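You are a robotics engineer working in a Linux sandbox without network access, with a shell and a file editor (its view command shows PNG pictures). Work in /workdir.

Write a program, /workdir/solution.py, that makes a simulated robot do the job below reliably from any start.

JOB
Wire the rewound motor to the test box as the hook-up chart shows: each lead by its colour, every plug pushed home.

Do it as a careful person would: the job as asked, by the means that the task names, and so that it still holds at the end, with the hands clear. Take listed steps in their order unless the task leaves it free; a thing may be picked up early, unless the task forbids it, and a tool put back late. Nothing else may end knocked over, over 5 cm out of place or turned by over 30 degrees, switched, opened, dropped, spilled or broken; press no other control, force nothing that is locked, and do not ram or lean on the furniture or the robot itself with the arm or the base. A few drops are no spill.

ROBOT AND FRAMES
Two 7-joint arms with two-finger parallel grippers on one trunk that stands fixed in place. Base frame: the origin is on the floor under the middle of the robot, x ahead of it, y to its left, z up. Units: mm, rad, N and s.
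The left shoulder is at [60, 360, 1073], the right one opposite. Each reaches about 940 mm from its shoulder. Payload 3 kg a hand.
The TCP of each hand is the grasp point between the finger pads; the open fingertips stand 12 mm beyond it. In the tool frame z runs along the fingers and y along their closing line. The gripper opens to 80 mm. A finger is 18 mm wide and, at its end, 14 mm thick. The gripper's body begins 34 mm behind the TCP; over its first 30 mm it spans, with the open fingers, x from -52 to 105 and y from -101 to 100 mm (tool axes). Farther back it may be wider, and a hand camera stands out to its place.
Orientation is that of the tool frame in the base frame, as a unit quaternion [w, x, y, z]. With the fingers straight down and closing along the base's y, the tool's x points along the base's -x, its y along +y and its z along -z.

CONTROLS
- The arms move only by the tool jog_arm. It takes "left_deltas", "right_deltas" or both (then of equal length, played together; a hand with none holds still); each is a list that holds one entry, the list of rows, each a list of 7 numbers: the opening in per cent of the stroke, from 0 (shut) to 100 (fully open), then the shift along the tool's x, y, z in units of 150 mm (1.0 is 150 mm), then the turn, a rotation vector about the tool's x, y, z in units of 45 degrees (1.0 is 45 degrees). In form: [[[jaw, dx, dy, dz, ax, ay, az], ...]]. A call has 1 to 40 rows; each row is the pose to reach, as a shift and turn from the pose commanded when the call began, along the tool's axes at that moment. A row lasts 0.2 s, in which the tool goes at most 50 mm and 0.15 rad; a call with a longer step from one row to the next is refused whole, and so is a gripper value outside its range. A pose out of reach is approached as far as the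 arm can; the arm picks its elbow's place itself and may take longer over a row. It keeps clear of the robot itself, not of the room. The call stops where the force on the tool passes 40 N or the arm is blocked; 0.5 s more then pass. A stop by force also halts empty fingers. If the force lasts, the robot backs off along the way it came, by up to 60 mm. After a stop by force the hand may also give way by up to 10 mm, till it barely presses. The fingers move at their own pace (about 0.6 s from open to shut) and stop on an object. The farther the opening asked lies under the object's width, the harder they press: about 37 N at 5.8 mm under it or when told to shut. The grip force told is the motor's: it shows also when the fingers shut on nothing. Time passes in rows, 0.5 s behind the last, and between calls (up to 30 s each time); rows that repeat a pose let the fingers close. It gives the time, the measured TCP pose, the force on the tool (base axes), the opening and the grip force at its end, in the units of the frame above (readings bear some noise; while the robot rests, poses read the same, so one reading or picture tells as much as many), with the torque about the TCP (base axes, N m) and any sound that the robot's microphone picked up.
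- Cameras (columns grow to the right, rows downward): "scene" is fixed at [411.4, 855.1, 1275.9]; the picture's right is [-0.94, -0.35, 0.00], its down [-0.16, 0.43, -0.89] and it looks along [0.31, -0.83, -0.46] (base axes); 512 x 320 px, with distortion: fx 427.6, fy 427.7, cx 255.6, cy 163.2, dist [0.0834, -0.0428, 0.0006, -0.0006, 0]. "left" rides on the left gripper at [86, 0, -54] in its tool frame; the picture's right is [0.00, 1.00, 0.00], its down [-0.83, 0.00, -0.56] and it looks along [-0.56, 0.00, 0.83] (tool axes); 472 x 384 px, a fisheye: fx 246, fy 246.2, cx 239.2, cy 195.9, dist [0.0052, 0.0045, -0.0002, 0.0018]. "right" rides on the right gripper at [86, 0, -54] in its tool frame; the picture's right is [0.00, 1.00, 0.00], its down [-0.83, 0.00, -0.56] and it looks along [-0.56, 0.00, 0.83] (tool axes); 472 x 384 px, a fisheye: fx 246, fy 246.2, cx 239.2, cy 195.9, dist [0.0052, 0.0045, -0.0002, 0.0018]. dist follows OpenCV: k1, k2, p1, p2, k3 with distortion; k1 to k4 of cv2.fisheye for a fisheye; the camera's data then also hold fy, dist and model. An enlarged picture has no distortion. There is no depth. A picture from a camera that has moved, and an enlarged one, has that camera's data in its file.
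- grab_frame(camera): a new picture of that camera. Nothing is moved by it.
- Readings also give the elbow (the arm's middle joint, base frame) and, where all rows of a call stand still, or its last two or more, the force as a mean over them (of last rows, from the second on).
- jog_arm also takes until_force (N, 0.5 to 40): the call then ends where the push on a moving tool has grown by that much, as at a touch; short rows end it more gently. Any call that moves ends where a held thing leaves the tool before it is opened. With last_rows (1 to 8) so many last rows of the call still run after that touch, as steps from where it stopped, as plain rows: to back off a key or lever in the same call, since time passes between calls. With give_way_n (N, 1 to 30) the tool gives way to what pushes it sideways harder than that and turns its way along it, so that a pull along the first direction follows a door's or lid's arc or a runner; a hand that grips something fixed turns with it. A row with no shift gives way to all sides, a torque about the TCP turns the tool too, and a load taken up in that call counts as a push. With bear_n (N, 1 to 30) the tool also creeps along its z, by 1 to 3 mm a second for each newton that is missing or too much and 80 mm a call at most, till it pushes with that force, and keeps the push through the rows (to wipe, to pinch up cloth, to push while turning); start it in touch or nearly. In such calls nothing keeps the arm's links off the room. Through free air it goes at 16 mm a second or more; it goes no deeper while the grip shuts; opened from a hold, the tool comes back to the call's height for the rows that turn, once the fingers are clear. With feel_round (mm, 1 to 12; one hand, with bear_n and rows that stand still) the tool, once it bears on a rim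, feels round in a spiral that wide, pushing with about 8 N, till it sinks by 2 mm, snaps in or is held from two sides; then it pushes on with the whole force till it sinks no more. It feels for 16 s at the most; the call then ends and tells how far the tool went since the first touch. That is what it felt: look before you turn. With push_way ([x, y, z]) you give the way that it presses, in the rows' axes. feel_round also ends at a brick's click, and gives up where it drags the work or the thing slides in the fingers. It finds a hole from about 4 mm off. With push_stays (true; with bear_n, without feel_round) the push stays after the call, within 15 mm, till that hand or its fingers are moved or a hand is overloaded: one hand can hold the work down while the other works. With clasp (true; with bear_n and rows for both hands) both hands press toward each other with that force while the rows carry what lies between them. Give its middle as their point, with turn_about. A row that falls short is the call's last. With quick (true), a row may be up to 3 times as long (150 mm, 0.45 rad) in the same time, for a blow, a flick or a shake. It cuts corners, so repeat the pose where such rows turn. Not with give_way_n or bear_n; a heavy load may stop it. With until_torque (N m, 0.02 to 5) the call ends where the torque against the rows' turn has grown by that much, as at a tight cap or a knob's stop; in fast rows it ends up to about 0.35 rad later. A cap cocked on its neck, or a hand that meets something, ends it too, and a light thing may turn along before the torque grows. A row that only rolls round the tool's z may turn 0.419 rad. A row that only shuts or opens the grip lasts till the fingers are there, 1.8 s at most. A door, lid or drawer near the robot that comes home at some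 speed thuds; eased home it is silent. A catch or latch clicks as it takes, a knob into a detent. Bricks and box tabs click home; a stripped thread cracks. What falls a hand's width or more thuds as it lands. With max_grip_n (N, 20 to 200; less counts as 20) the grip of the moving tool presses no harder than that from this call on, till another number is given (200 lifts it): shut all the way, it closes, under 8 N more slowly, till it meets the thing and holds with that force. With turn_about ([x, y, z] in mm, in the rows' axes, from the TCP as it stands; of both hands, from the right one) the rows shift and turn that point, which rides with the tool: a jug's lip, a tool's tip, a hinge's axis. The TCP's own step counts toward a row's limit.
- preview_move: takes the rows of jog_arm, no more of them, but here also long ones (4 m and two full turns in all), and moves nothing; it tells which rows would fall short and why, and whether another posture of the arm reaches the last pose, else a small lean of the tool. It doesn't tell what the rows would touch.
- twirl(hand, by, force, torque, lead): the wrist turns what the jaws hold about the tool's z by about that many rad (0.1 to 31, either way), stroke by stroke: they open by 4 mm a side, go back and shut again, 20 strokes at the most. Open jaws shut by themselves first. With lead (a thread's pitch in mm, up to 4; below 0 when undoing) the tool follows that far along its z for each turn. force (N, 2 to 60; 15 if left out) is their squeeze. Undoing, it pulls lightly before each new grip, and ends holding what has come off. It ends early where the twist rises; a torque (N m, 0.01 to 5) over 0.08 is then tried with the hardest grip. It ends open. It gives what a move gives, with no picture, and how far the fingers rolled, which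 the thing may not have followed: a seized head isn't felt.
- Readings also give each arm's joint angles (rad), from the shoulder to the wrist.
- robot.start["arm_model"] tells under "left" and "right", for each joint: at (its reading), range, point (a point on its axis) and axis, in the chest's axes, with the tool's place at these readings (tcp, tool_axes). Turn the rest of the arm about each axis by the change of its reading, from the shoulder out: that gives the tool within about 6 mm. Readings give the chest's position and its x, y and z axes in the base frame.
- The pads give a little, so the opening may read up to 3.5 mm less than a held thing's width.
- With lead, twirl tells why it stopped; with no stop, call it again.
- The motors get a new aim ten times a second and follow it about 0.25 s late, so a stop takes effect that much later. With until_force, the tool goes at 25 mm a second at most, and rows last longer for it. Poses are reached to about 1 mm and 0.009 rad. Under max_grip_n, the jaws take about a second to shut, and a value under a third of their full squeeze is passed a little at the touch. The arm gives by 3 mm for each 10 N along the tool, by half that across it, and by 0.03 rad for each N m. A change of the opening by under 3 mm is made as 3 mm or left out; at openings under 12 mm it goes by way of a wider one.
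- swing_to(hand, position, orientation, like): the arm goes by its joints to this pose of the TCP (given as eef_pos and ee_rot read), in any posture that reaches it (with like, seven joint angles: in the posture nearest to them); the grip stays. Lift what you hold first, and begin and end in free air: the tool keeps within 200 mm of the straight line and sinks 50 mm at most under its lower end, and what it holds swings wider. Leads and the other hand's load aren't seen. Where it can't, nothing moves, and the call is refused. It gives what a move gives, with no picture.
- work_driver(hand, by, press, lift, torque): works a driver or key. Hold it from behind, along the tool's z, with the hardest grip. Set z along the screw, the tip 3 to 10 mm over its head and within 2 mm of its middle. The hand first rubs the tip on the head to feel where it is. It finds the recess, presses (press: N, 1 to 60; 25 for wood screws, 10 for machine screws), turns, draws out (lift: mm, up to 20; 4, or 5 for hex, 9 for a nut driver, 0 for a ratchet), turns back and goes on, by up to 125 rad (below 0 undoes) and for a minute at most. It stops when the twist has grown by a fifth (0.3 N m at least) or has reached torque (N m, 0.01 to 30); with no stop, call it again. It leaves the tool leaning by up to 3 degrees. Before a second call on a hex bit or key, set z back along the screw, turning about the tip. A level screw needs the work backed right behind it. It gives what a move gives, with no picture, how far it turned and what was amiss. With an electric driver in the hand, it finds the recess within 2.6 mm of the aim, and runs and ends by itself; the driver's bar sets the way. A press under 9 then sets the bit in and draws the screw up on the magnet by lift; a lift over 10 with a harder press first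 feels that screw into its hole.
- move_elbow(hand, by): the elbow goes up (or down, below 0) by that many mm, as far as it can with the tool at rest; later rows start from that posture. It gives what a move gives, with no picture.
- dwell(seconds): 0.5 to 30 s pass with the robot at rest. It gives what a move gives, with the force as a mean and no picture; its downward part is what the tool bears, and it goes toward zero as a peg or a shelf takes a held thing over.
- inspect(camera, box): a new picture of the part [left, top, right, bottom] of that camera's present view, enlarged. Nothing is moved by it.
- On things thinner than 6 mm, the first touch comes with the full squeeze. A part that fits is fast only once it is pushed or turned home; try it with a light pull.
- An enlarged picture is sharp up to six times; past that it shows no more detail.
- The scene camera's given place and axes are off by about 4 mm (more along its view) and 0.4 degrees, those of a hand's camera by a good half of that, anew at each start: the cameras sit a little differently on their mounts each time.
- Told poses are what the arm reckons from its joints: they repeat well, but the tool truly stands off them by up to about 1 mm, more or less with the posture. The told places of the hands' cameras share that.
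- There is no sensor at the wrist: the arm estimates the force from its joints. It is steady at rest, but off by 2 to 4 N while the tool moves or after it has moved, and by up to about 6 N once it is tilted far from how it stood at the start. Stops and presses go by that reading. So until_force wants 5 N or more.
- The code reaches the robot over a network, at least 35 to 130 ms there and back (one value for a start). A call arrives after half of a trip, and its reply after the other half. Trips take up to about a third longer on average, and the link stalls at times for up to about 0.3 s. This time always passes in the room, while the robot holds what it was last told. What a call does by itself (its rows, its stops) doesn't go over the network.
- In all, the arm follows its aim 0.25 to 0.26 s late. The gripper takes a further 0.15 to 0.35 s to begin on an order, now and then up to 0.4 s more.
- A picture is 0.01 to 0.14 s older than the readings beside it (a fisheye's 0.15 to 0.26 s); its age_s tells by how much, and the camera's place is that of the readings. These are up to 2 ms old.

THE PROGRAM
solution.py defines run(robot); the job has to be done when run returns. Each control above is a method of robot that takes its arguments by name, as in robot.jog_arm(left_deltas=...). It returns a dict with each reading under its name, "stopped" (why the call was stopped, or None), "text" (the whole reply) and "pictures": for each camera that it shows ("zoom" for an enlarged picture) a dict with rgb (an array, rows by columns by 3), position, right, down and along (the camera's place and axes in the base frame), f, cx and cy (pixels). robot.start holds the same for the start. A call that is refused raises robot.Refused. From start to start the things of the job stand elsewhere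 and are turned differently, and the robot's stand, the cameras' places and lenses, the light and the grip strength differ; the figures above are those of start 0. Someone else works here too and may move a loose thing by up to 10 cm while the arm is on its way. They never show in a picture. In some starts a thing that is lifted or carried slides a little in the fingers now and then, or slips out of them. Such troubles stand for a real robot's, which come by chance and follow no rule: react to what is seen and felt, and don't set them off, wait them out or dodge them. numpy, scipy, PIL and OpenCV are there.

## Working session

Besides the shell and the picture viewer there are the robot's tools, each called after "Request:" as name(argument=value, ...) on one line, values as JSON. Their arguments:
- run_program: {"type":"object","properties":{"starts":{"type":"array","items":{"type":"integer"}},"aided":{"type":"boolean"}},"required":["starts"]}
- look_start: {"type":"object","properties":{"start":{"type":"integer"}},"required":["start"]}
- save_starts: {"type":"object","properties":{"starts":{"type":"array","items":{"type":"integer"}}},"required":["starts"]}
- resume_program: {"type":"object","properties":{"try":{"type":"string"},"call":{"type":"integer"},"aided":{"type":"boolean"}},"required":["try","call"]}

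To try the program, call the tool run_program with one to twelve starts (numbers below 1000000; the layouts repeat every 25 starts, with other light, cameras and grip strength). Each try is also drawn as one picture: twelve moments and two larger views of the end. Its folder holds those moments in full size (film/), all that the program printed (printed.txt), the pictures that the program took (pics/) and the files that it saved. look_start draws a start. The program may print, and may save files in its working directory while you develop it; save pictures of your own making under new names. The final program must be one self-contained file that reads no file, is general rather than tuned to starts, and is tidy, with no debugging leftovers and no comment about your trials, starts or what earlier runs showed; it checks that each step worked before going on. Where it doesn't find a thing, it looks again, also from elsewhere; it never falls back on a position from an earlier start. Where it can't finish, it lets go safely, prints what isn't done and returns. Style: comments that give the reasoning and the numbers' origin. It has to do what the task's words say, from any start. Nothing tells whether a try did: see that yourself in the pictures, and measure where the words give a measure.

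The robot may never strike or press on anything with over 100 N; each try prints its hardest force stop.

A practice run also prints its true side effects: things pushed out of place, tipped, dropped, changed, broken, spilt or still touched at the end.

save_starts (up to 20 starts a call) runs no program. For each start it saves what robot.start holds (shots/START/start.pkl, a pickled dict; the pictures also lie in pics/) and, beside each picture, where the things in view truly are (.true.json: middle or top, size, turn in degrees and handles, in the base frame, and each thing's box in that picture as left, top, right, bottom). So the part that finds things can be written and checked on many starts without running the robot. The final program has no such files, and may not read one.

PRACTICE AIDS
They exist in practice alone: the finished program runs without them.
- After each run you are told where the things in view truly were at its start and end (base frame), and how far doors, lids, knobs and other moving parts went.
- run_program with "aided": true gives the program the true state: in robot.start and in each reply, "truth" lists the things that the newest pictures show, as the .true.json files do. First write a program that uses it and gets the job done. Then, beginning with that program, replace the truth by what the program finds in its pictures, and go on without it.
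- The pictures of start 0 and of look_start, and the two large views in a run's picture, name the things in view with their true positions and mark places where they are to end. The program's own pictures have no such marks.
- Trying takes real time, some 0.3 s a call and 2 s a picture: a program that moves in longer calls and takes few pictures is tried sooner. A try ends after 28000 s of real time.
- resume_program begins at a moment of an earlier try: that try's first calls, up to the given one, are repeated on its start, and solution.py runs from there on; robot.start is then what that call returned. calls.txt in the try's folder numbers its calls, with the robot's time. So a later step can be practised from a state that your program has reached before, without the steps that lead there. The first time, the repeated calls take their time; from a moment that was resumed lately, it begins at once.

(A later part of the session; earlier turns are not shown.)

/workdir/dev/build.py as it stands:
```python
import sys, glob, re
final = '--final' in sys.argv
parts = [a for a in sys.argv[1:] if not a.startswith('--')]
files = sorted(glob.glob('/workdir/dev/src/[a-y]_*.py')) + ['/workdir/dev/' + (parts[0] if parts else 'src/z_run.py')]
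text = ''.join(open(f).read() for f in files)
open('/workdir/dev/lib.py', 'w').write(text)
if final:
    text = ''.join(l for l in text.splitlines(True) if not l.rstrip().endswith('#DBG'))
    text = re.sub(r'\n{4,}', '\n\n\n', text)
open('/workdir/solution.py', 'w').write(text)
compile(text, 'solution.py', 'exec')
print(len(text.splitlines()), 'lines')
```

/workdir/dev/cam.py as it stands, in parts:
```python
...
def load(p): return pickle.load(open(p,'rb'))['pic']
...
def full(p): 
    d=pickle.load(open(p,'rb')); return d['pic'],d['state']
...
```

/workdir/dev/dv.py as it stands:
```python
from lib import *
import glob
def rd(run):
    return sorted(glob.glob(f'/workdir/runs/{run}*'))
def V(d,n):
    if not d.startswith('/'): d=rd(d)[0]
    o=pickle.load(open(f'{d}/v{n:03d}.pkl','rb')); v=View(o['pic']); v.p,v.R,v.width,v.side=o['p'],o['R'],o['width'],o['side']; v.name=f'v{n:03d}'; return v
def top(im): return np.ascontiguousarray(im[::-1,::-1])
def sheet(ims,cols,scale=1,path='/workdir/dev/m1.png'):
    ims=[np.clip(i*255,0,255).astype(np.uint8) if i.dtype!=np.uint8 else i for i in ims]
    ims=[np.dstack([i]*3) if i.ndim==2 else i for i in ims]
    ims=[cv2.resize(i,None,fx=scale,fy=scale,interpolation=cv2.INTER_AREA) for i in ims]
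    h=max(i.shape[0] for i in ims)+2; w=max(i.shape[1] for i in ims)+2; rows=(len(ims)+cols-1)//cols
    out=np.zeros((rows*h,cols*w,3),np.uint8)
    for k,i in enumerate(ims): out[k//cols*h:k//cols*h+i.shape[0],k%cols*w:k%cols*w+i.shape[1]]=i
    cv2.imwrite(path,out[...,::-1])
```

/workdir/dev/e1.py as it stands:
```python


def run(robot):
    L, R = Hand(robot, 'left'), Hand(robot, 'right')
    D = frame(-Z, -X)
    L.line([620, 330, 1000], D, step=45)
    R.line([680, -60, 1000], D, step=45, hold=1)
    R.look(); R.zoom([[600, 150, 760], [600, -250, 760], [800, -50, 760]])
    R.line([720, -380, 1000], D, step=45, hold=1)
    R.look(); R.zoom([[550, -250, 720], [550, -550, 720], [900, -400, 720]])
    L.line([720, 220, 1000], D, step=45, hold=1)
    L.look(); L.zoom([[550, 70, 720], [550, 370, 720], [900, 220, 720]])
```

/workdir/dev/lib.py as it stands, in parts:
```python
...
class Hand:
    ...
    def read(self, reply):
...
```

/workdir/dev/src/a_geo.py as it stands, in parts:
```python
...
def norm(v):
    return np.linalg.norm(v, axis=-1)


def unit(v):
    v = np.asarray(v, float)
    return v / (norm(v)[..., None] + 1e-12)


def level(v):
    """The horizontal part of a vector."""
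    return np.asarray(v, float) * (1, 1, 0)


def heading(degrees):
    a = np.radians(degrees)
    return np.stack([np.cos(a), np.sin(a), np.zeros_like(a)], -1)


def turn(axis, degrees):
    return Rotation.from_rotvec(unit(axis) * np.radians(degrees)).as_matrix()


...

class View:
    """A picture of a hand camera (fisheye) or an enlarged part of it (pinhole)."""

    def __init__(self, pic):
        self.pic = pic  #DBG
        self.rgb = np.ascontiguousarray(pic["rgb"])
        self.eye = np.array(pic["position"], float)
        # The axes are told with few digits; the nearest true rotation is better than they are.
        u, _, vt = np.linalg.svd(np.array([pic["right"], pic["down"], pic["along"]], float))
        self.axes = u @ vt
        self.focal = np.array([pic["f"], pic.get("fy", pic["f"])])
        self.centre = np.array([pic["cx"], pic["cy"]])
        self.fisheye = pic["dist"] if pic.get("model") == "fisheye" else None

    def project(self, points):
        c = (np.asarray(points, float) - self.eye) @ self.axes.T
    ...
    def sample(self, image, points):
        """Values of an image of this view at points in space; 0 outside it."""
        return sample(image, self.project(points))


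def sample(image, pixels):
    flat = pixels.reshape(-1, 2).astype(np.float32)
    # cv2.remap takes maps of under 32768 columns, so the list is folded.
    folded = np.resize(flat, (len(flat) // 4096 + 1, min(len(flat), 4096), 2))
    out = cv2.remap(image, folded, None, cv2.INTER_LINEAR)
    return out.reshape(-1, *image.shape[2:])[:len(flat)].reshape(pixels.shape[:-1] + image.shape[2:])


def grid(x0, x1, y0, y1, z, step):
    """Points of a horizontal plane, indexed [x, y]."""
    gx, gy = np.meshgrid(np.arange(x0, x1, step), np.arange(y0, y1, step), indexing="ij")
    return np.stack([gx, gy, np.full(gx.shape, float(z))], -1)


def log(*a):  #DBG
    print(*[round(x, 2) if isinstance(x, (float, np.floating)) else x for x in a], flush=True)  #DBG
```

View /workdir/dev/m1.png

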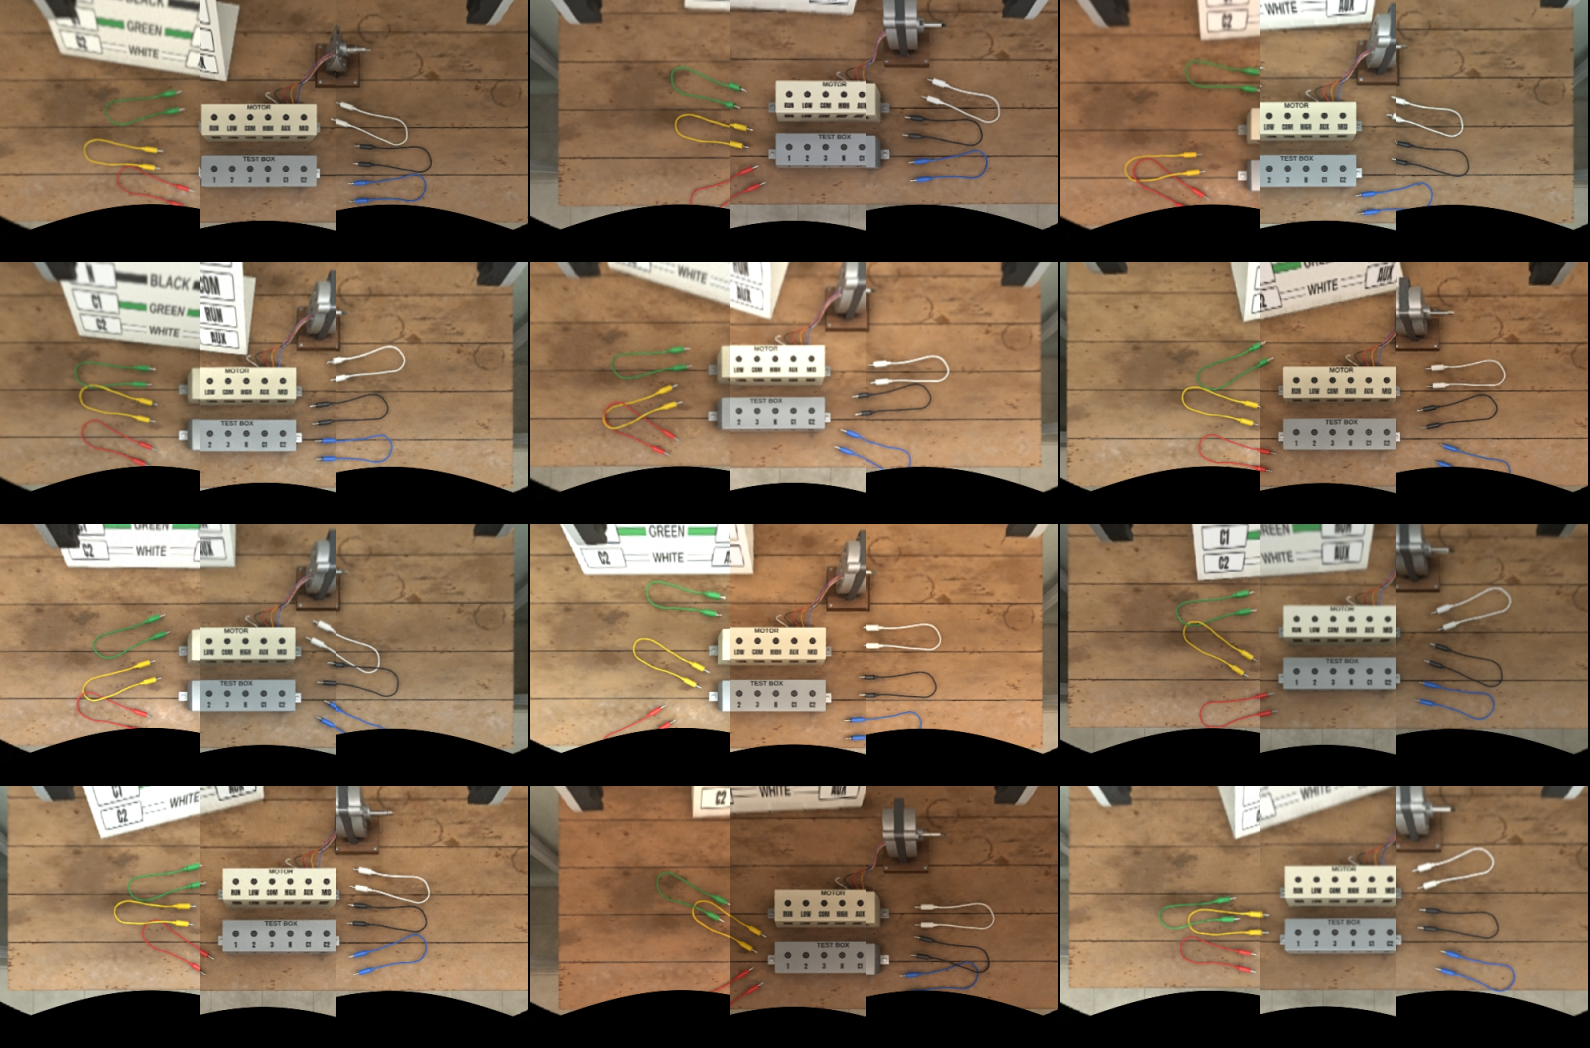

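```bash
cd /workdir/dev && cat > src/c_bench.py <<'E'


# ---------------------------------------------------------------- the bench

PITCH, ROW_GAP = 40.0, 115.0        # between sockets, and between the two rows of six
SOCKET_RADIUS = 7.0                 # the dark collar round each hole
BOX_HEIGHT = 40.0
TEST, MOTOR = 0, 1                  # the near row and the far row
# Sockets in the bench's own axes, [row, column]; columns count from the robot's left.
SOCKETS = np.array([[[ROW_GAP * row, PITCH * (2.5 - column), 0] for column in range(6)] for row in (TEST, MOTOR)])


def brightness(rgb):
    """Log brightness: its differences do not depend on the exposure."""
    return np.log(rgb.astype(np.float32).mean(-1) + 8)


def find_sockets(view, z):
    """Finds the grid of twelve dark discs near height z. Gives its origin, its yaw and how well it fits."""
    plane = grid(450, 950, -400, 300, z, 1.0)
    image = view.sample(brightness(view.rgb), plane)
    r = norm(np.mgrid[-12:13, -12:13].T)
    disc = np.clip(r - SOCKET_RADIUS + 0.5, 0, 1).astype(np.float32)
    match = np.pad(cv2.matchTemplate(image, disc, cv2.TM_CCOEFF_NORMED), 12)
    slack = cv2.dilate(match, np.ones((3, 3)))
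    best = (-1,)
    for yaw in range(-12, 13, 2):
        for scale in np.arange(0.86, 1.15, 0.02):       # the grid looks larger if it is higher than z
            offsets = np.rint(scale * SOCKETS.reshape(-1, 3) @ turn(Z, yaw).T)[:, :2].astype(int)
            total = sum(np.roll(slack, -o, (0, 1)) for o in offsets) / 12
            if total.max() > best[0]:
                best = total.max(), offsets + np.unravel_index(total.argmax(), total.shape)
    seen, fits = [], []
    for i, j in np.clip(best[1], 4, np.array(match.shape) - 5):
        patch = match[i - 4:i + 5, j - 4:j + 5]
        peak = np.maximum(patch - 0.8 * patch.max(), 1e-6)
        seen.append(plane[i, j] + [*(np.array(ndimage.center_of_mass(peak)) - 4), 0])
        fits.append(patch.max())
    # As complex numbers, seen = origin + factor * model; the factor holds both yaw and scale.
    model, seen = (np.reshape(a, (-1, 3)) @ (1, 1j, 0) for a in (SOCKETS, seen))
    factor, origin = np.linalg.lstsq(np.column_stack([model, np.ones(12)]), seen, rcond=None)[0]
    log("grid", best[0], min(fits), abs(factor), np.abs(origin + factor * model - seen).max())  #DBG
    origin = view.eye + (np.array([origin.real, origin.imag, z]) - view.eye) / abs(factor)
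    return origin, np.degrees(np.angle(factor)), min(fits)
E
python build.py e1.py; python - <<'E'
from dv import *
ims=[]
for d in rd('013'):
    t=time.time()
    v=V(d,1); o,yaw,f=find_sockets(v,750); print(o,round(yaw,2),find_sockets(V(d,2),o[2])[:2],time.time()-t)
    g=grid(100,420,-300,100,-40,1)+o
    im=v.sample(v.rgb,g).copy(); im[::50,::5]=255; im[::5,::50]=255
    ims.append(top(im))
sheet(ims,4,0.8)
E
```

```text
294 lines
grid 0.96 0.95 1.02 0.2
grid 0.93 0.91 1.0 0.16
[649.69 -49.85 756.65] -0.02 (array([650.42, -49.46, 757.2 ]), np.float64(-0.047135615500064405)) 0.5572881698608398
grid 0.95 0.94 1.04 0.41
grid 0.92 0.91 1.0 0.35
[ 696.66 -150.2   761.74] -0.14 (array([ 697.07, -149.44,  762.33]), np.float64(-0.09316781431465439)) 0.534191370010376
grid 0.96 0.94 1.05 0.15
grid 0.93 0.92 1.0 0.09
[648.83  -2.1  764.28] 0.2 (array([648.87,  -1.76, 764.36]), np.float64(0.19709300842732907)) 0.5227277278900146
grid 0.96 0.95 1.04 0.2
grid 0.94 0.91 1.0 0.11
[643.14  -2.53 761.87] 0.08 (array([643.35,  -2.26, 761.94]), np.float64(0.08088104235890313)) 0.47135066986083984
grid 0.96 0.95 1.03 0.31
grid 0.95 0.94 1.0 0.22
[693.15   0.24 759.82] 0.16 (array([693.44,   0.63, 760.2 ]), np.float64(0.22704262199251454)) 0.49920201301574707
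grid 0.95 0.94 1.03 0.24
grid 0.92 0.9 1.0 0.15
[646.45 -99.81 759.14] 0.03 (array([646.47, -99.19, 759.33]), np.float64(0.05320767989481498)) 0.5006036758422852
grid 0.96 0.95 1.04 0.25
grid 0.95 0.93 1.0 0.19
[647.31  -0.52 761.77] 0.09 (array([647.73,  -0.39, 762.3 ]), np.float64(0.10303243901014808)) 0.49733519554138184
grid 0.95 0.93 1.04 0.19
grid 0.93 0.92 1.0 0.12
[647.38  -1.25 762.77] -0.04 (array([647.54,  -0.99, 762.98]), np.float64(-0.022650781941016385)) 0.4849369525909424
grid 0.96 0.94 1.04 0.45
grid 0.95 0.93 1.0 0.36
[ 696.28 -101.09  761.09] 0.0 (array([ 697.  , -100.42,  761.66]), np.float64(0.00021326285826487001)) 0.49819135665893555
grid 0.95 0.93 1.03 0.31
grid 0.92 0.91 1.0 0.26
[696.   -98.98 760.02] 0.03 (array([696.62, -98.22, 760.14]), np.float64(0.06621718040987014)) 0.49401283264160156
grid 0.95 0.94 1.03 0.26
grid 0.92 0.91 1.0 0.22
[ 648.76 -147.56  759.13] 0.0 (array([ 649.26, -147.35,  759.95]), np.float64(-0.005602432898360146)) 0.4872307777404785
grid 0.96 0.94 1.05 0.4
grid 0.96 0.95 1.0 0.28
[ 697.44 -104.79  763.96] 0.05 (array([ 697.97, -104.73,  764.87]), np.float64(-0.012261767381422518)) 0.509779691696167
```

View /workdir/dev/m1.png

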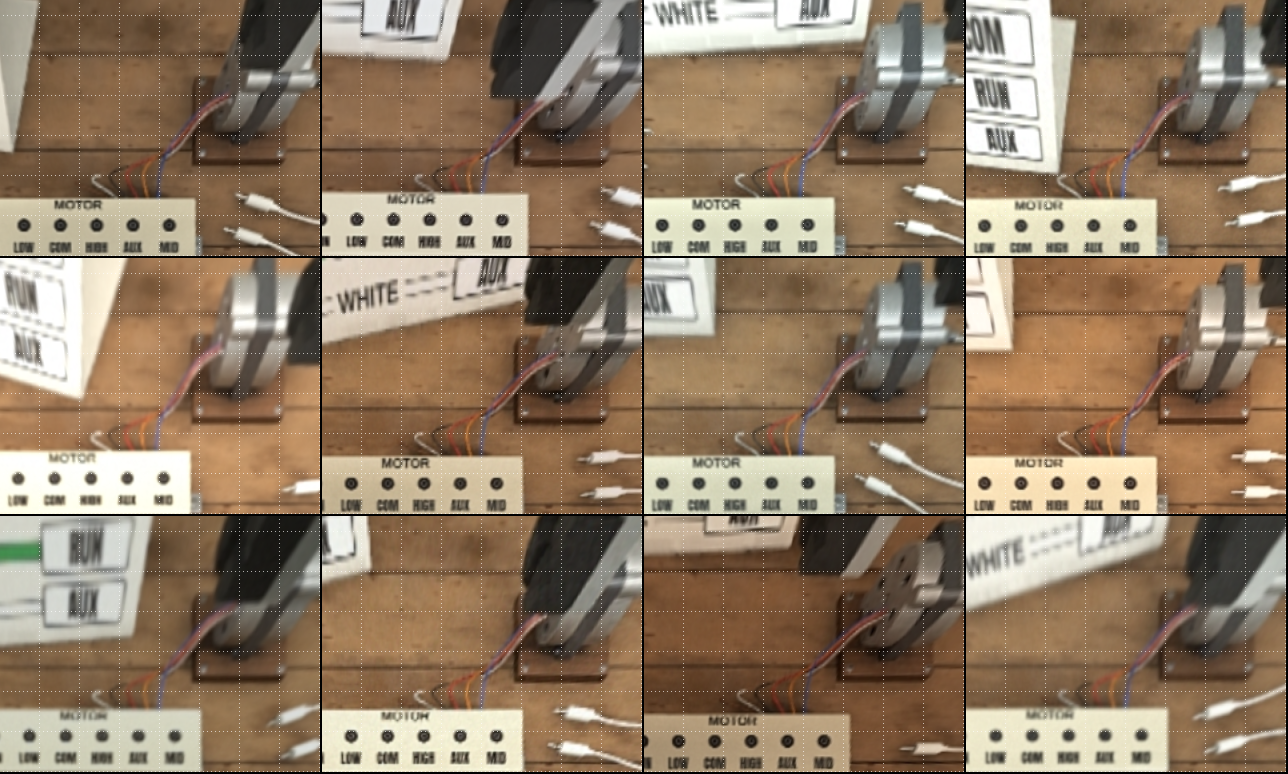

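```bash
cd /workdir/dev && cat >> dv.py <<'E'
import json
def truth(layout):
    seen={}
    for f in glob.glob(f'/workdir/shots/{layout}/pics/*.true.json'):
        for t in json.load(open(f))['things']:
            if t['name'].endswith('plug'): seen[tuple(t['centre'])]=t['name'].split()[0]
    return [(c,np.array(p)) for p,c in seen.items()]
E
python - <<'E'
from dv import *
def feat(rgb):
    l=np.log(rgb.astype(np.float32)+8); return np.stack([l.mean(-1),l[...,0]-l[...,1],l[...,2]-l[...,1]],-1)
S={}
for k,d in enumerate(rd('013')):
    o,yaw,_=find_sockets(V(d,1),760)
    for n,sg in((4,-1),(6,1)):
        v=V(d,n); F=feat(cv2.GaussianBlur(v.rgb,(0,0),1))
        g=grid(-50,200,*sorted((sg*160,sg*350)),-40,3)+o
        uv=v.project(g); ok=((uv>0)&(uv<470)).all(-1)
        w=np.median(sample(F,uv)[ok],0); S.setdefault('wood',[]).append(w); S.setdefault('woodsd',[]).append(1.48*np.median(abs(sample(F,uv)[ok]-w),0))
        for c,p in truth(k):
            uv=v.project(p)
            if (uv>5).all() and (uv<465).all(): S.setdefault(c,[]).append(sample(F,uv[None])[0]-w)
        if n==4:
            v=V(d,1); F=feat(v.rgb); w=np.median(v.sample(F,g).reshape(-1,3),0)
            S.setdefault('grey',[]).append(np.median(v.sample(F,grid(-30,20,-110,110,0,3)+o).reshape(-1,3),0)-w)
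            S.setdefault('cream',[]).append(np.median(v.sample(F,grid(85,135,-110,110,0,3)+o).reshape(-1,3),0)-w)
for c,a in S.items():
    a=np.array(a); print(c,len(a),a.mean(0),a.std(0),a.min(0),a.max(0))
sheet([V(rd('013')[k],n).rgb for k in(0,3,6,8,10,7) for n in(4,6)],4,0.8)
E
```

```text
grid 0.96 0.96 0.99 0.18
grid 0.96 0.94 1.01 0.35
grid 0.96 0.95 1.01 0.16
grid 0.96 0.95 1.01 0.21
grid 0.96 0.94 1.0 0.26
grid 0.95 0.94 1.0 0.22
grid 0.96 0.95 1.01 0.25
grid 0.96 0.95 1.01 0.21
grid 0.96 0.94 1.0 0.4
grid 0.96 0.95 1.0 0.36
grid 0.95 0.94 1.0 0.24
grid 0.95 0.93 1.01 0.43
wood 24 [ 4.74  0.25 -0.31] [0.12 0.04 0.03] [ 4.45  0.19 -0.38] [ 4.95  0.34 -0.26]
woodsd 24 [0.12 0.02 0.04] [0.01 0.01 0.01] [0.09 0.01 0.03] [0.14 0.04 0.06]
blue 14 [ 0.24 -0.64  0.77] [0.06 0.05 0.03] [ 0.11 -0.73  0.72] [ 0.34 -0.55  0.82]
black 21 [-0.29 -0.23  0.27] [0.15 0.01 0.01] [-0.63 -0.25  0.25] [-0.09 -0.21  0.29]
grey 12 [ 0.37 -0.26  0.28] [0.03 0.01 0.01] [ 0.32 -0.28  0.26] [ 0.4  -0.25  0.29]
cream 12 [ 0.62 -0.21  0.17] [0.05 0.02 0.04] [ 0.53 -0.26  0.13] [ 0.71 -0.19  0.27]
red 22 [0.02 0.6  0.18] [0.16 0.27 0.05] [-0.34 -0.04  0.08] [0.4  0.92 0.25]
yellow 24 [ 0.23 -0.11 -0.88] [0.12 0.05 0.21] [-0.03 -0.19 -1.26] [ 0.41 -0.03 -0.59]
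green 24 [-0.08 -0.92 -0.24] [0.14 0.06 0.04] [-0.36 -1.02 -0.32] [ 0.14 -0.8  -0.16]
```

View /workdir/dev/m1.png

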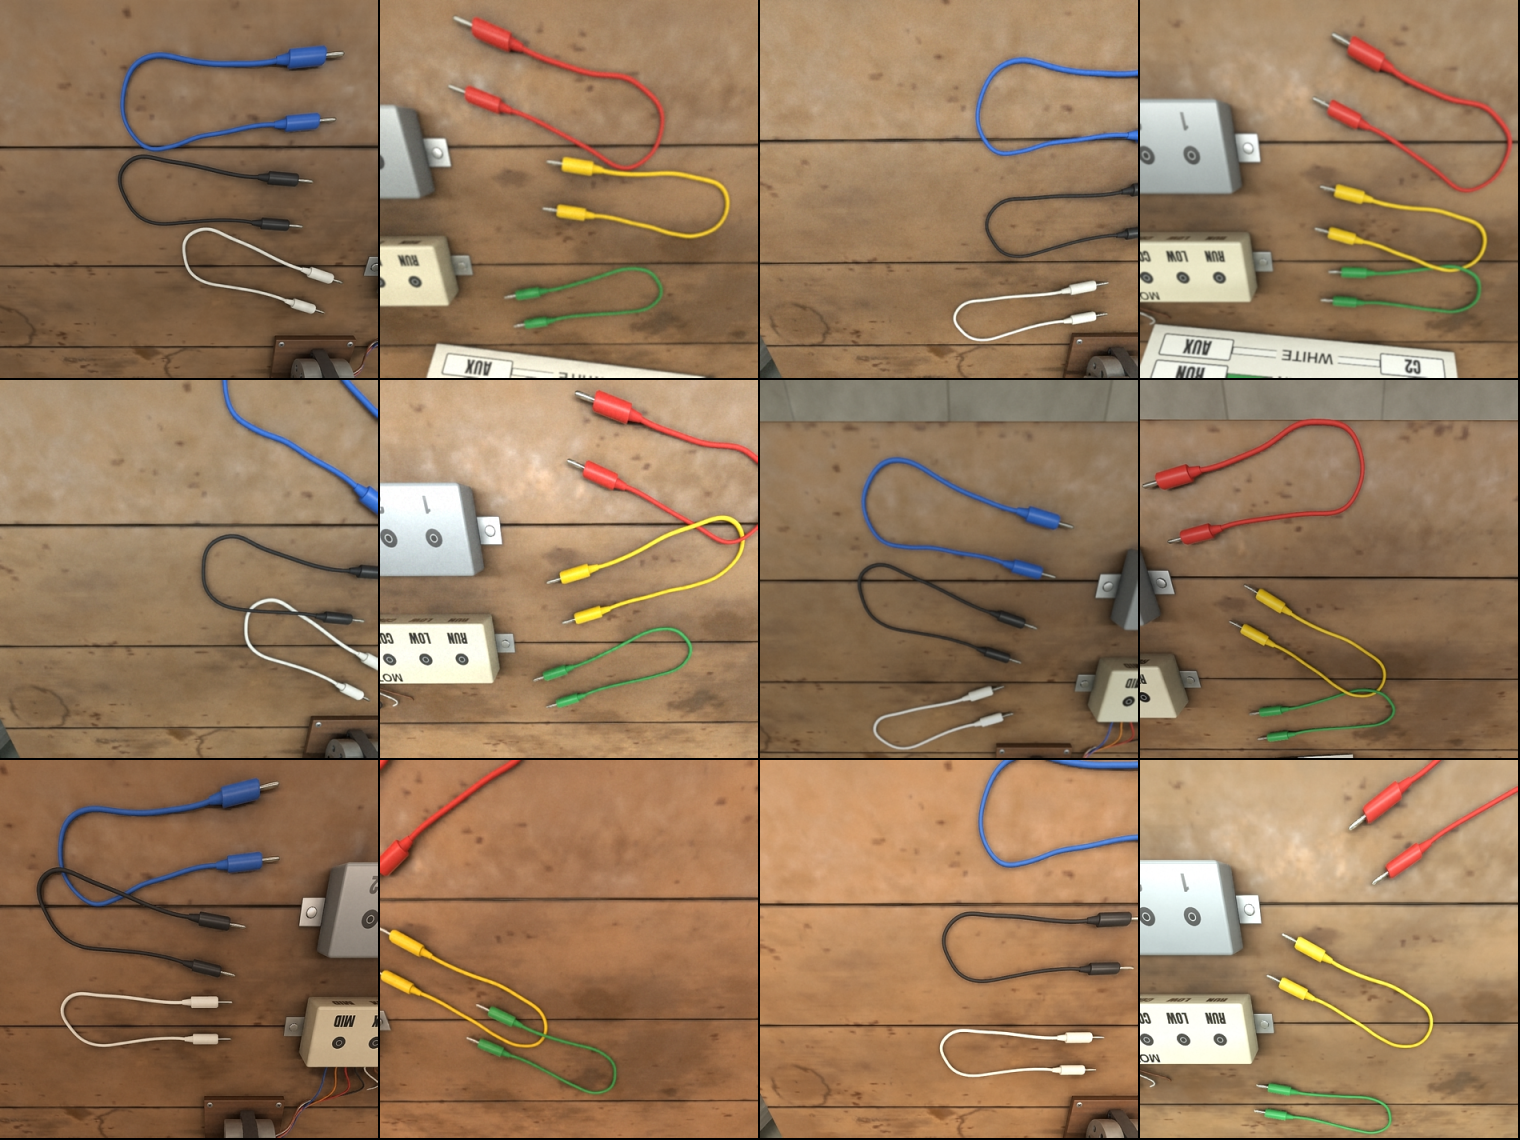

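```bash
cd /workdir/dev && cat >> src/c_bench.py <<'E'


def box_distance(points, low, high):
    d = np.maximum(np.subtract(low, points), np.subtract(points, high))
    return norm(np.maximum(d, 0)) + np.minimum(d.max(-1), 0)


class Bench:
    """Where the fixed things are, and which sockets hold a plug."""

    # Corners in the bench's axes (origin: the middle of the test row, on the box's top).
    BOXES = [((ROW_GAP * row - 38, -128, -60), (ROW_GAP * row + 30, 128, 0)) for row in (TEST, MOTOR)]
    TABS = [((ROW_GAP * row - 18, -148, -60), (ROW_GAP * row + 10, 148, -35)) for row in (TEST, MOTOR)]
    # The motor is bolted down behind its terminal box, its thin wires run in between.
    MOTOR_PARTS = [((210, -260, -60), (310, -140, -20)), ((208, -240, -60), (312, -155, 80)),
                   ((250, -300, -60), (270, -155, 35)), ((140, -170, -60), (270, -10, 0))]

    def __init__(self, origin, yaw):
        self.origin, self.R = origin, turn(Z, yaw)
        self.table = origin[2] - BOX_HEIGHT
        self.plugged = np.zeros((2, 6), bool)
        self.map = grid(*(origin[0] + np.array([-260, 460])), *(origin[1] + np.array([-700, 700])), self.table, 4.0)
        self.chart = np.full(self.map.shape[:2], 999, np.float32)

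    def socket(self, row, column):
        return self.origin + self.R @ SOCKETS[row, column]

    def local(self, points):
        return (points - self.origin) @ self.R

    def cell(self, image, points):
        """Values of an image laid out like self.map, under points."""
        ij = np.clip((points[..., :2] - self.map[0, 0, :2]) / 4.0, 0, np.array(image.shape) - 1)
        return sample(image, ij[..., ::-1])

    def floor(self, points):
        """Height of the table or the box under points."""
        flat = level(self.local(points)) - 10 * Z
        on_box = np.min([box_distance(flat, *box) for box in self.BOXES], 0) < 0
        return self.table + BOX_HEIGHT * on_box

    def clearance(self, points, skip=None):
        """Distance from points to the nearest fixed thing above the table, or to a plug in a socket."""
        b = self.local(points)
        d = np.min([box_distance(b, *box) for box in self.BOXES + self.TABS + self.MOTOR_PARTS], 0)
        for row, column in np.argwhere(self.plugged):
            if (row, column) != skip:
                # A seated plug stands 40 mm high, and its cable is stiff for some way above that.
                off = b - SOCKETS[row, column]
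                d = np.minimum(d, np.hypot(norm(off[..., :2]), np.maximum(off[..., 2] - 40, 0)) - 6)
        # The chart leans back by more than one in five.
        return np.minimum(d, self.cell(self.chart, points - 0.2 * (points[..., 2:] - self.table) * X))

    def find_chart(self, views):
        """Marks the large white thing behind the boxes, and all that it hides, as taken."""
        white = np.zeros(self.chart.shape, np.uint8)
        for view in views:
            behind = (self.local(self.map)[..., 0] > ROW_GAP + 30) & ~self.hides(view, self.map, 8)
            white |= behind & (view.sample(view.likeness("white"), self.map) > 0.5)
        white = cv2.morphologyEx(cv2.morphologyEx(white, cv2.MORPH_CLOSE, np.ones((2, 2))), cv2.MORPH_OPEN, np.ones((7, 7)))
        if white.any():
            cv2.fillConvexPoly(white, cv2.convexHull(cv2.findNonZero(white)), 1)
            self.chart = 4 * ndimage.distance_transform_edt(np.maximum.accumulate(white, 0) == 0).astype(np.float32) - 6

    def hides(self, view, points, margin=0):
        """Whether a box or the motor stands between the camera and points."""
        eye, way = self.local(view.eye), self.local(points) - self.local(view.eye) + 1e-9
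        hidden = False
        for low, high in self.BOXES + self.MOTOR_PARTS[:3]:
            a, b = (np.array(low) - margin - eye) / way, (np.array(high) + margin - eye) / way
            enter, leave = np.minimum(a, b).max(-1), np.maximum(a, b).min(-1)
            hidden = hidden | ((enter < leave) & (enter < 1) & (leave > 0))
        return hidden
E
python - <<'E'
import re
s=open('/workdir/dev/src/a_geo.py').read()
s=s.replace('''        return sample(image, self.project(points))
''','''        return sample(image, self.project(points))

    def colours(self):
        """Log brightness and chroma (log red/green, log blue/green), freed of exposure and colour cast."""
        if self.tones is None:
            c = np.log(cv2.GaussianBlur(self.rgb.astype(np.float32), (0, 0), 0.7) + 8)
            tones = np.dstack([c.mean(-1), c[..., 0] - c[..., 1], c[..., 2] - c[..., 1]])
            # The bench's wood fills most of a picture that looks down, and serves as the reference.
            some, wood = tones[::4, ::4].reshape(-1, 3), np.array([0, *WOOD])
            for reach in (0.25, 0.15, 0.1):
                near = some[norm(some[:, 1:] - wood[1:]) < reach]
                wood = np.median(near, 0) if len(near) else wood
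            self.tones = (tones - wood + (0, *WOOD)).astype(np.float32)
        return self.tones

    def likeness(self, colour):
        """For each pixel, from 0 to 1, how well it fits a lead of this colour."""
        if colour not in self.maps:
            light, a, b = np.moveaxis(self.colours(), -1, 0)
            if colour in HUES:
                cos, sin, _ = heading(HUES[colour])
                fit = ramp(a * cos + b * sin - 1.5 * np.abs(b * cos - a * sin), 0.1, 0.35)
            elif colour == "black":
                fit = ramp(np.hypot(a, b), 0.26, 0.14) * ramp(light, 0.25, 0.0)
            elif colour == "white":
                fit = ramp(np.hypot(a, b), 0.3, 0.18) * ramp(light, 0.05, 0.3)
            else:
                fit = ramp(np.hypot(a - WOOD[0], b - WOOD[1]), 0.25, 0.15)
            self.maps[colour] = fit.astype(np.float32)
        return self.maps[colour]
''')
s=s.replace('''== "fisheye" else None
''','''== "fisheye" else None
        self.tones, self.maps = None, {}
''')
s=s.replace('''class View:''','''def ramp(value, zero, one):
    return np.clip((value - zero) / (one - zero), 0, 1)


# ---------------------------------------------------------------- pictures

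# In the plane of log red/green and log blue/green, where grey lies at the origin:
WOOD = (0.25, -0.29)
HUES = {"red": -6, "yellow": -83, "green": -143, "blue": 129}      # directions, in degrees


class View:''')
open('/workdir/dev/src/a_geo.py','w').write(s)
E
cat > src/d_plugs.py <<'E'


# ---------------------------------------------------------------- finding loose plugs

# A plug, measured from the tip of its pin: pin to 16 mm (4 thick), body to 46 mm (12 thick),
# tail to 56 mm (7 to 5.5 thick). A 4 mm cable, 300 mm long, follows.
PIN, BODY_END, TAIL_END = 16.0, 46.0, 56.0
BODY_MIDDLE, BODY_RADIUS = 31.0, 6.0


def probes(*groups):
    """Rows of (along, across, weight); the weight of a group is shared among its points."""
    return np.array([(s, w, weight / len(along) / len(across))
                     for weight, along, across in groups for s in along for w in across])


# The lead's colour is looked for where the weight is positive, and must be absent elsewhere.
PLUG_PROBES = probes((0.7, (18, 22, 26, 31, 36, 40, 44), (-4.3, 0, 4.3)), (0.15, (48, 51, 54), (-1.5, 1.5)),
                     (0.15, (59, 63, 67), (0,)), (-0.5, (18, 24, 31, 38, 44), (-8, 8)), (-0.2, (49, 53), (-5.3, 5.3)),
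                     (-0.25, (7, 10, 13), (-4.3, 4.3)), (-0.15, (-4, -8, -12), (0,)))


class Plug:
    def __init__(self, colour, middle, axis, score):
        self.colour, self.middle, self.axis, self.score = colour, middle, axis, score     # axis: toward the tip

    def at(self, s):
        """The point of the axis s mm behind the tip."""
        return self.middle + self.axis * (BODY_MIDDLE - s)

    def __repr__(self):  #DBG
        return f"<{self.colour} {self.middle.round(1)} yaw {np.degrees(np.arctan2(self.axis[1], self.axis[0])):.0f} dip {np.degrees(np.arcsin(-self.axis[2])):.0f} s {self.score:.2f}>"  #DBG


def plug_score(view, colour, middles, axes):
    """How well plugs at these poses fit a picture; 1 at best."""
    across = unit(np.cross(axes, middles - view.eye))
    s, w, weight = PLUG_PROBES.T
    points = middles[:, None] + axes[:, None] * (BODY_MIDDLE - s)[:, None] + across[:, None] * w[:, None]
    return view.sample(view.likeness(colour), points) @ weight


def climb(score, start, spread, rounds=14, count=120):
    """Seeks the highest score near `start`, by random tries whose scatter shrinks round the best."""
    rng = np.random.default_rng(0)
    best, spread = np.array(start, float), np.array(spread, float)
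    cover = np.diag(spread ** 2)
    for _ in range(rounds):
        tries = rng.multivariate_normal(best, cover, count, method="cholesky")
        tries[0] = best
        top = tries[np.argsort(-score(tries))[:count // 8]]
        cover = 0.4 * cover + 0.6 * (top - best).T @ (top - best) / len(top)
        best = top[:len(top) // 2].mean(0)
    return best, float(score(best[None])[0])


def pointing(yaw, dip):
    return heading(yaw) * np.cos(np.radians(dip))[..., None] - Z * np.sin(np.radians(dip))[..., None]


def fit_plug(bench, views, colour, middle, axis, spread=3.0):
    """The pose of a loose plug near a guess, from pictures taken at different places."""
    def score(t):
        middles, axes = t[:, :3], pointing(t[:, 3], t[:, 4])
        fit = np.mean([plug_score(view, colour, middles, axes) for view in views], 0)
        # It can't sink into what it lies on, and it most likely lies flat on it.
        lift = middles[:, 2] - bench.floor(middles) - BODY_RADIUS
        sunk = np.maximum(15 * np.abs(axes[:, 2]) - lift - 3, 0)
        return fit - 0.02 * sunk - 0.04 * np.tanh(np.abs(lift) / 8) - 0.04 * np.tanh(np.abs(t[:, 4]) / 15)

    guess = (*middle, np.degrees(np.arctan2(axis[1], axis[0])), np.degrees(np.arcsin(-axis[2])))
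    t, best = climb(score, guess, (spread, spread, spread, 6, 6))
    return Plug(colour, t[:3], pointing(t[3], t[4]), best)


def find_plugs(bench, views, colour):
    """All loose plugs of a colour that both pictures show, the clearest first."""
    guesses = []
    for view in views:
        # Plug bodies are the spots where the colour fills a disc too wide for a cable.
        plane = grid(*(bench.origin[0] + np.array([-220, 330])), view.eye[1] - 380, view.eye[1] + 380, bench.table + 6, 2.0)
        seen = view.sample(view.likeness(colour), plane)
        spot = cv2.GaussianBlur(seen, (0, 0), 2) - cv2.GaussianBlur(seen, (0, 0), 7)
        peaks = np.argwhere((spot == cv2.dilate(spot, np.ones((7, 7)))) & (spot > 0.25))
        for i, j in sorted(peaks.tolist(), key=lambda ij: -spot[ij[0], ij[1]])[:30]:
            # The spot gives a ray; the height on it and the plug's direction are tried out.
            up, yaw, dip, shift = (a.ravel() for a in np.meshgrid(
                np.arange(0, 70, 8.0), np.arange(0, 360, 12.0), (0.0, 25.0, 50.0), (-6.0, 0.0, 6.0)))
            way, axes = view.eye - plane[i, j], pointing(yaw, dip)
            middles = plane[i, j] + way * (up / way[2])[:, None] + axes * shift[:, None]
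            fit = np.mean([plug_score(v, colour, middles, axes) for v in views], 0) - 0.001 * dip
            fit -= bench.clearance(middles) < 0
            guesses.append((fit.max(), middles[fit.argmax()], axes[fit.argmax()]))
    plugs = []
    for fit, middle, axis in sorted(guesses, key=lambda g: -g[0])[:8]:
        if fit > 0.3 and all(norm(middle - p.middle) > 11 for p in plugs):
            plug = fit_plug(bench, views, colour, middle, axis)
            if plug.score > 0.5 and all(norm(plug.middle - p.middle) > 11 for p in plugs):
                plugs.append(plug)
    return sorted(plugs, key=lambda p: -p.score)
E
python build.py e1.py; python - <<'E'
from dv import *
import lib; lib.log=lambda *a:0
ims=[]
for k,d in enumerate(rd('013')):
    o,yaw,f=find_sockets(V(d,1),760); b=Bench(o,yaw); vs=[V(d,1),V(d,5)]
    b.find_chart(vs)
    im=vs[0].sample(vs[0].rgb,b.map).copy(); im[(b.chart<2)]//=2; ims.append(top(im))
    t=time.time(); out=[]
    for c,vs in (('red',(1,5)),('yellow',(1,5)),('green',(1,5)),('blue',(1,3)),('black',(1,3)),('white',(1,3))):
        ps=find_plugs(b,[V(d,n) for n in vs],c)
        tr=[p for cc,p in truth(k) if cc==c]
        out.append(c[:3]+':'+','.join(f'{p.score:.2f}/{min([norm(p.at(28)-q) for q in tr],default=-1):.0f}' for p in ps))
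    print(k,*out,round(time.time()-t,1))
sheet(ims,4,1)
E
```

```text
508 lines
0 red:0.74/12,0.71/19,0.64/17,0.63/21,0.56/107,0.52/47 yel:0.69/67,0.64/12,0.62/138,0.61/122,0.60/14,0.58/69,0.53/61 gre:0.72/4,0.70/5 blu:0.87/4,0.85/4 bla:0.72/3,0.68/4,0.52/278,0.51/239 whi:0.98/-1,0.98/-1,0.65/-1,0.64/-1 5.4
1 red:0.86/11,0.84/9,0.57/143,0.55/76,0.54/125 yel:0.61/161,0.61/12,0.59/13,0.51/34 gre:0.66/4,0.64/4 blu:0.88/3,0.86/3 bla:0.77/3,0.68/6,0.54/275,0.53/313 whi:0.95/-1,0.92/-1,0.63/-1 5.0
2 red:0.66/3,0.58/7,0.54/60,0.54/61,0.50/48 yel:0.67/23,0.64/80,0.61/77,0.61/28,0.60/91 gre: blu:0.87/5,0.86/5 bla:0.75/6,0.68/6,0.54/247,0.51/275 whi:0.97/-1,0.96/-1,0.65/-1,0.64/-1 5.1
3 red:0.69/22,0.65/21,0.65/19,0.62/20,0.53/39 yel:0.73/92,0.60/52,0.58/55,0.58/154,0.55/45,0.54/121 gre:0.59/9,0.52/4 blu:0.80/5,0.76/7 bla:0.68/5,0.64/15,0.52/148 whi:0.96/-1,0.96/-1,0.78/-1,0.66/-1,0.65/-1 5.6
4 red:0.78/6,0.70/11,0.57/52,0.57/64 yel:0.71/61,0.66/136,0.62/2,0.60/5,0.50/91 gre:0.59/2,0.55/2 blu:0.71/4,0.69/4 bla:0.63/5,0.59/213,0.57/10,0.53/179 whi:0.92/-1,0.92/-1,0.64/-1,0.63/-1 4.9
5 red:0.91/5,0.90/4,0.62/141,0.60/125,0.55/152 yel:0.69/73,0.65/4,0.65/151,0.63/16,0.62/165 gre:0.79/5,0.78/4 blu:0.82/1,0.71/2 bla:0.63/14,0.58/13,0.54/250,0.53/249 whi:0.97/-1,0.96/-1,0.70/-1,0.68/-1 5.5
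6 red:0.70/23,0.51/60 yel:0.69/4,0.63/5,0.58/148,0.54/102,0.52/31,0.51/70 gre:0.76/3,0.70/2 blu:0.82/2,0.79/2 bla:0.73/4,0.67/2 whi:0.98/-1,0.97/-1,0.66/-1,0.64/-1 5.1
7 red:0.76/4,0.56/54 yel:0.64/119,0.64/16,0.63/132,0.63/11,0.61/87,0.61/100 gre:0.77/3,0.75/4,0.70/11 blu:0.84/3,0.53/14,0.51/3 bla:0.65/4,0.62/11,0.52/227,0.51/185 whi:0.98/-1,0.98/-1,0.67/-1 5.2
8 red:0.81/2,0.75/2 yel:0.65/149,0.63/128,0.62/126,0.62/84,0.60/72,0.60/59 gre:0.70/1,0.70/2 blu:0.73/3,0.70/4 bla:0.70/262,0.69/216,0.62/15 whi:0.90/-1,0.88/-1,0.70/-1,0.69/-1 5.1
9 red:0.88/9,0.86/10,0.60/111,0.56/151,0.54/107 yel:0.63/137,0.62/160,0.62/148,0.62/120,0.62/7,0.61/11 gre:0.74/3,0.71/3 blu:0.84/2,0.84/2 bla:0.66/181,0.63/226,0.62/5,0.61/15,0.60/7 whi:0.97/-1,0.95/-1,0.67/-1 4.9
10 red:0.92/3,0.88/3,0.56/85,0.55/72,0.51/54 yel:0.65/157,0.64/3,0.63/101,0.60/161,0.60/62 gre:0.90/5,0.80/2 blu:0.87/4,0.55/3 bla:0.67/5,0.67/1,0.51/293 whi:0.96/-1,0.79/-1,0.66/-1,0.62/-1,0.60/-1,0.60/-1 4.7
11 red:0.75/5,0.66/8,0.56/122,0.51/57,0.51/45 yel:0.69/80,0.64/67,0.62/104,0.62/136,0.59/5,0.57/120 gre:0.79/2,0.78/3 blu:0.72/8,0.70/8 bla:0.67/5,0.62/5,0.59/195,0.51/198,0.51/236 whi:0.88/-1,0.86/-1,0.65/-1 4.8
```

View /workdir/dev/m1.png

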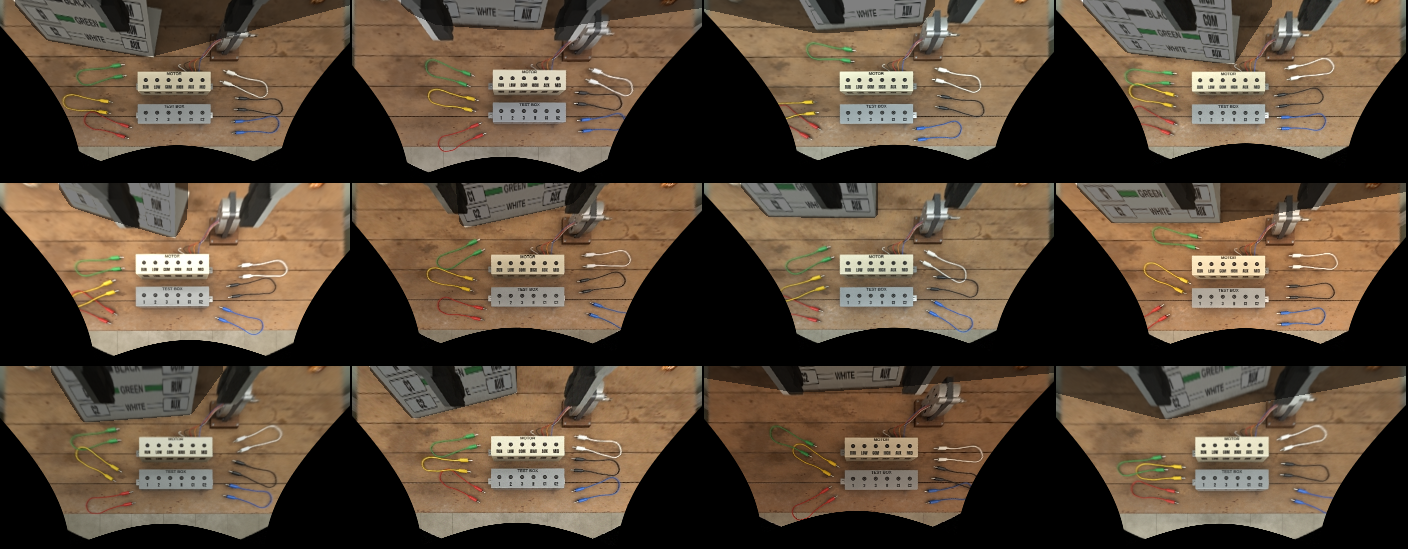

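```bash
cd /workdir/dev && python - <<'E'
from dv import *
d=rd('013')[9]
ims=[]
for n,cs in((5,('red','yellow','green')),(6,('red','yellow','green')),(3,('blue','black','white')),(4,('blue','black','white'))):
    v=V(d,n); ims.append(v.rgb); ims.append(np.dstack([v.likeness(c) for c in cs]))
sheet(ims,4,0.85)
E
```

```text
(no output)
```

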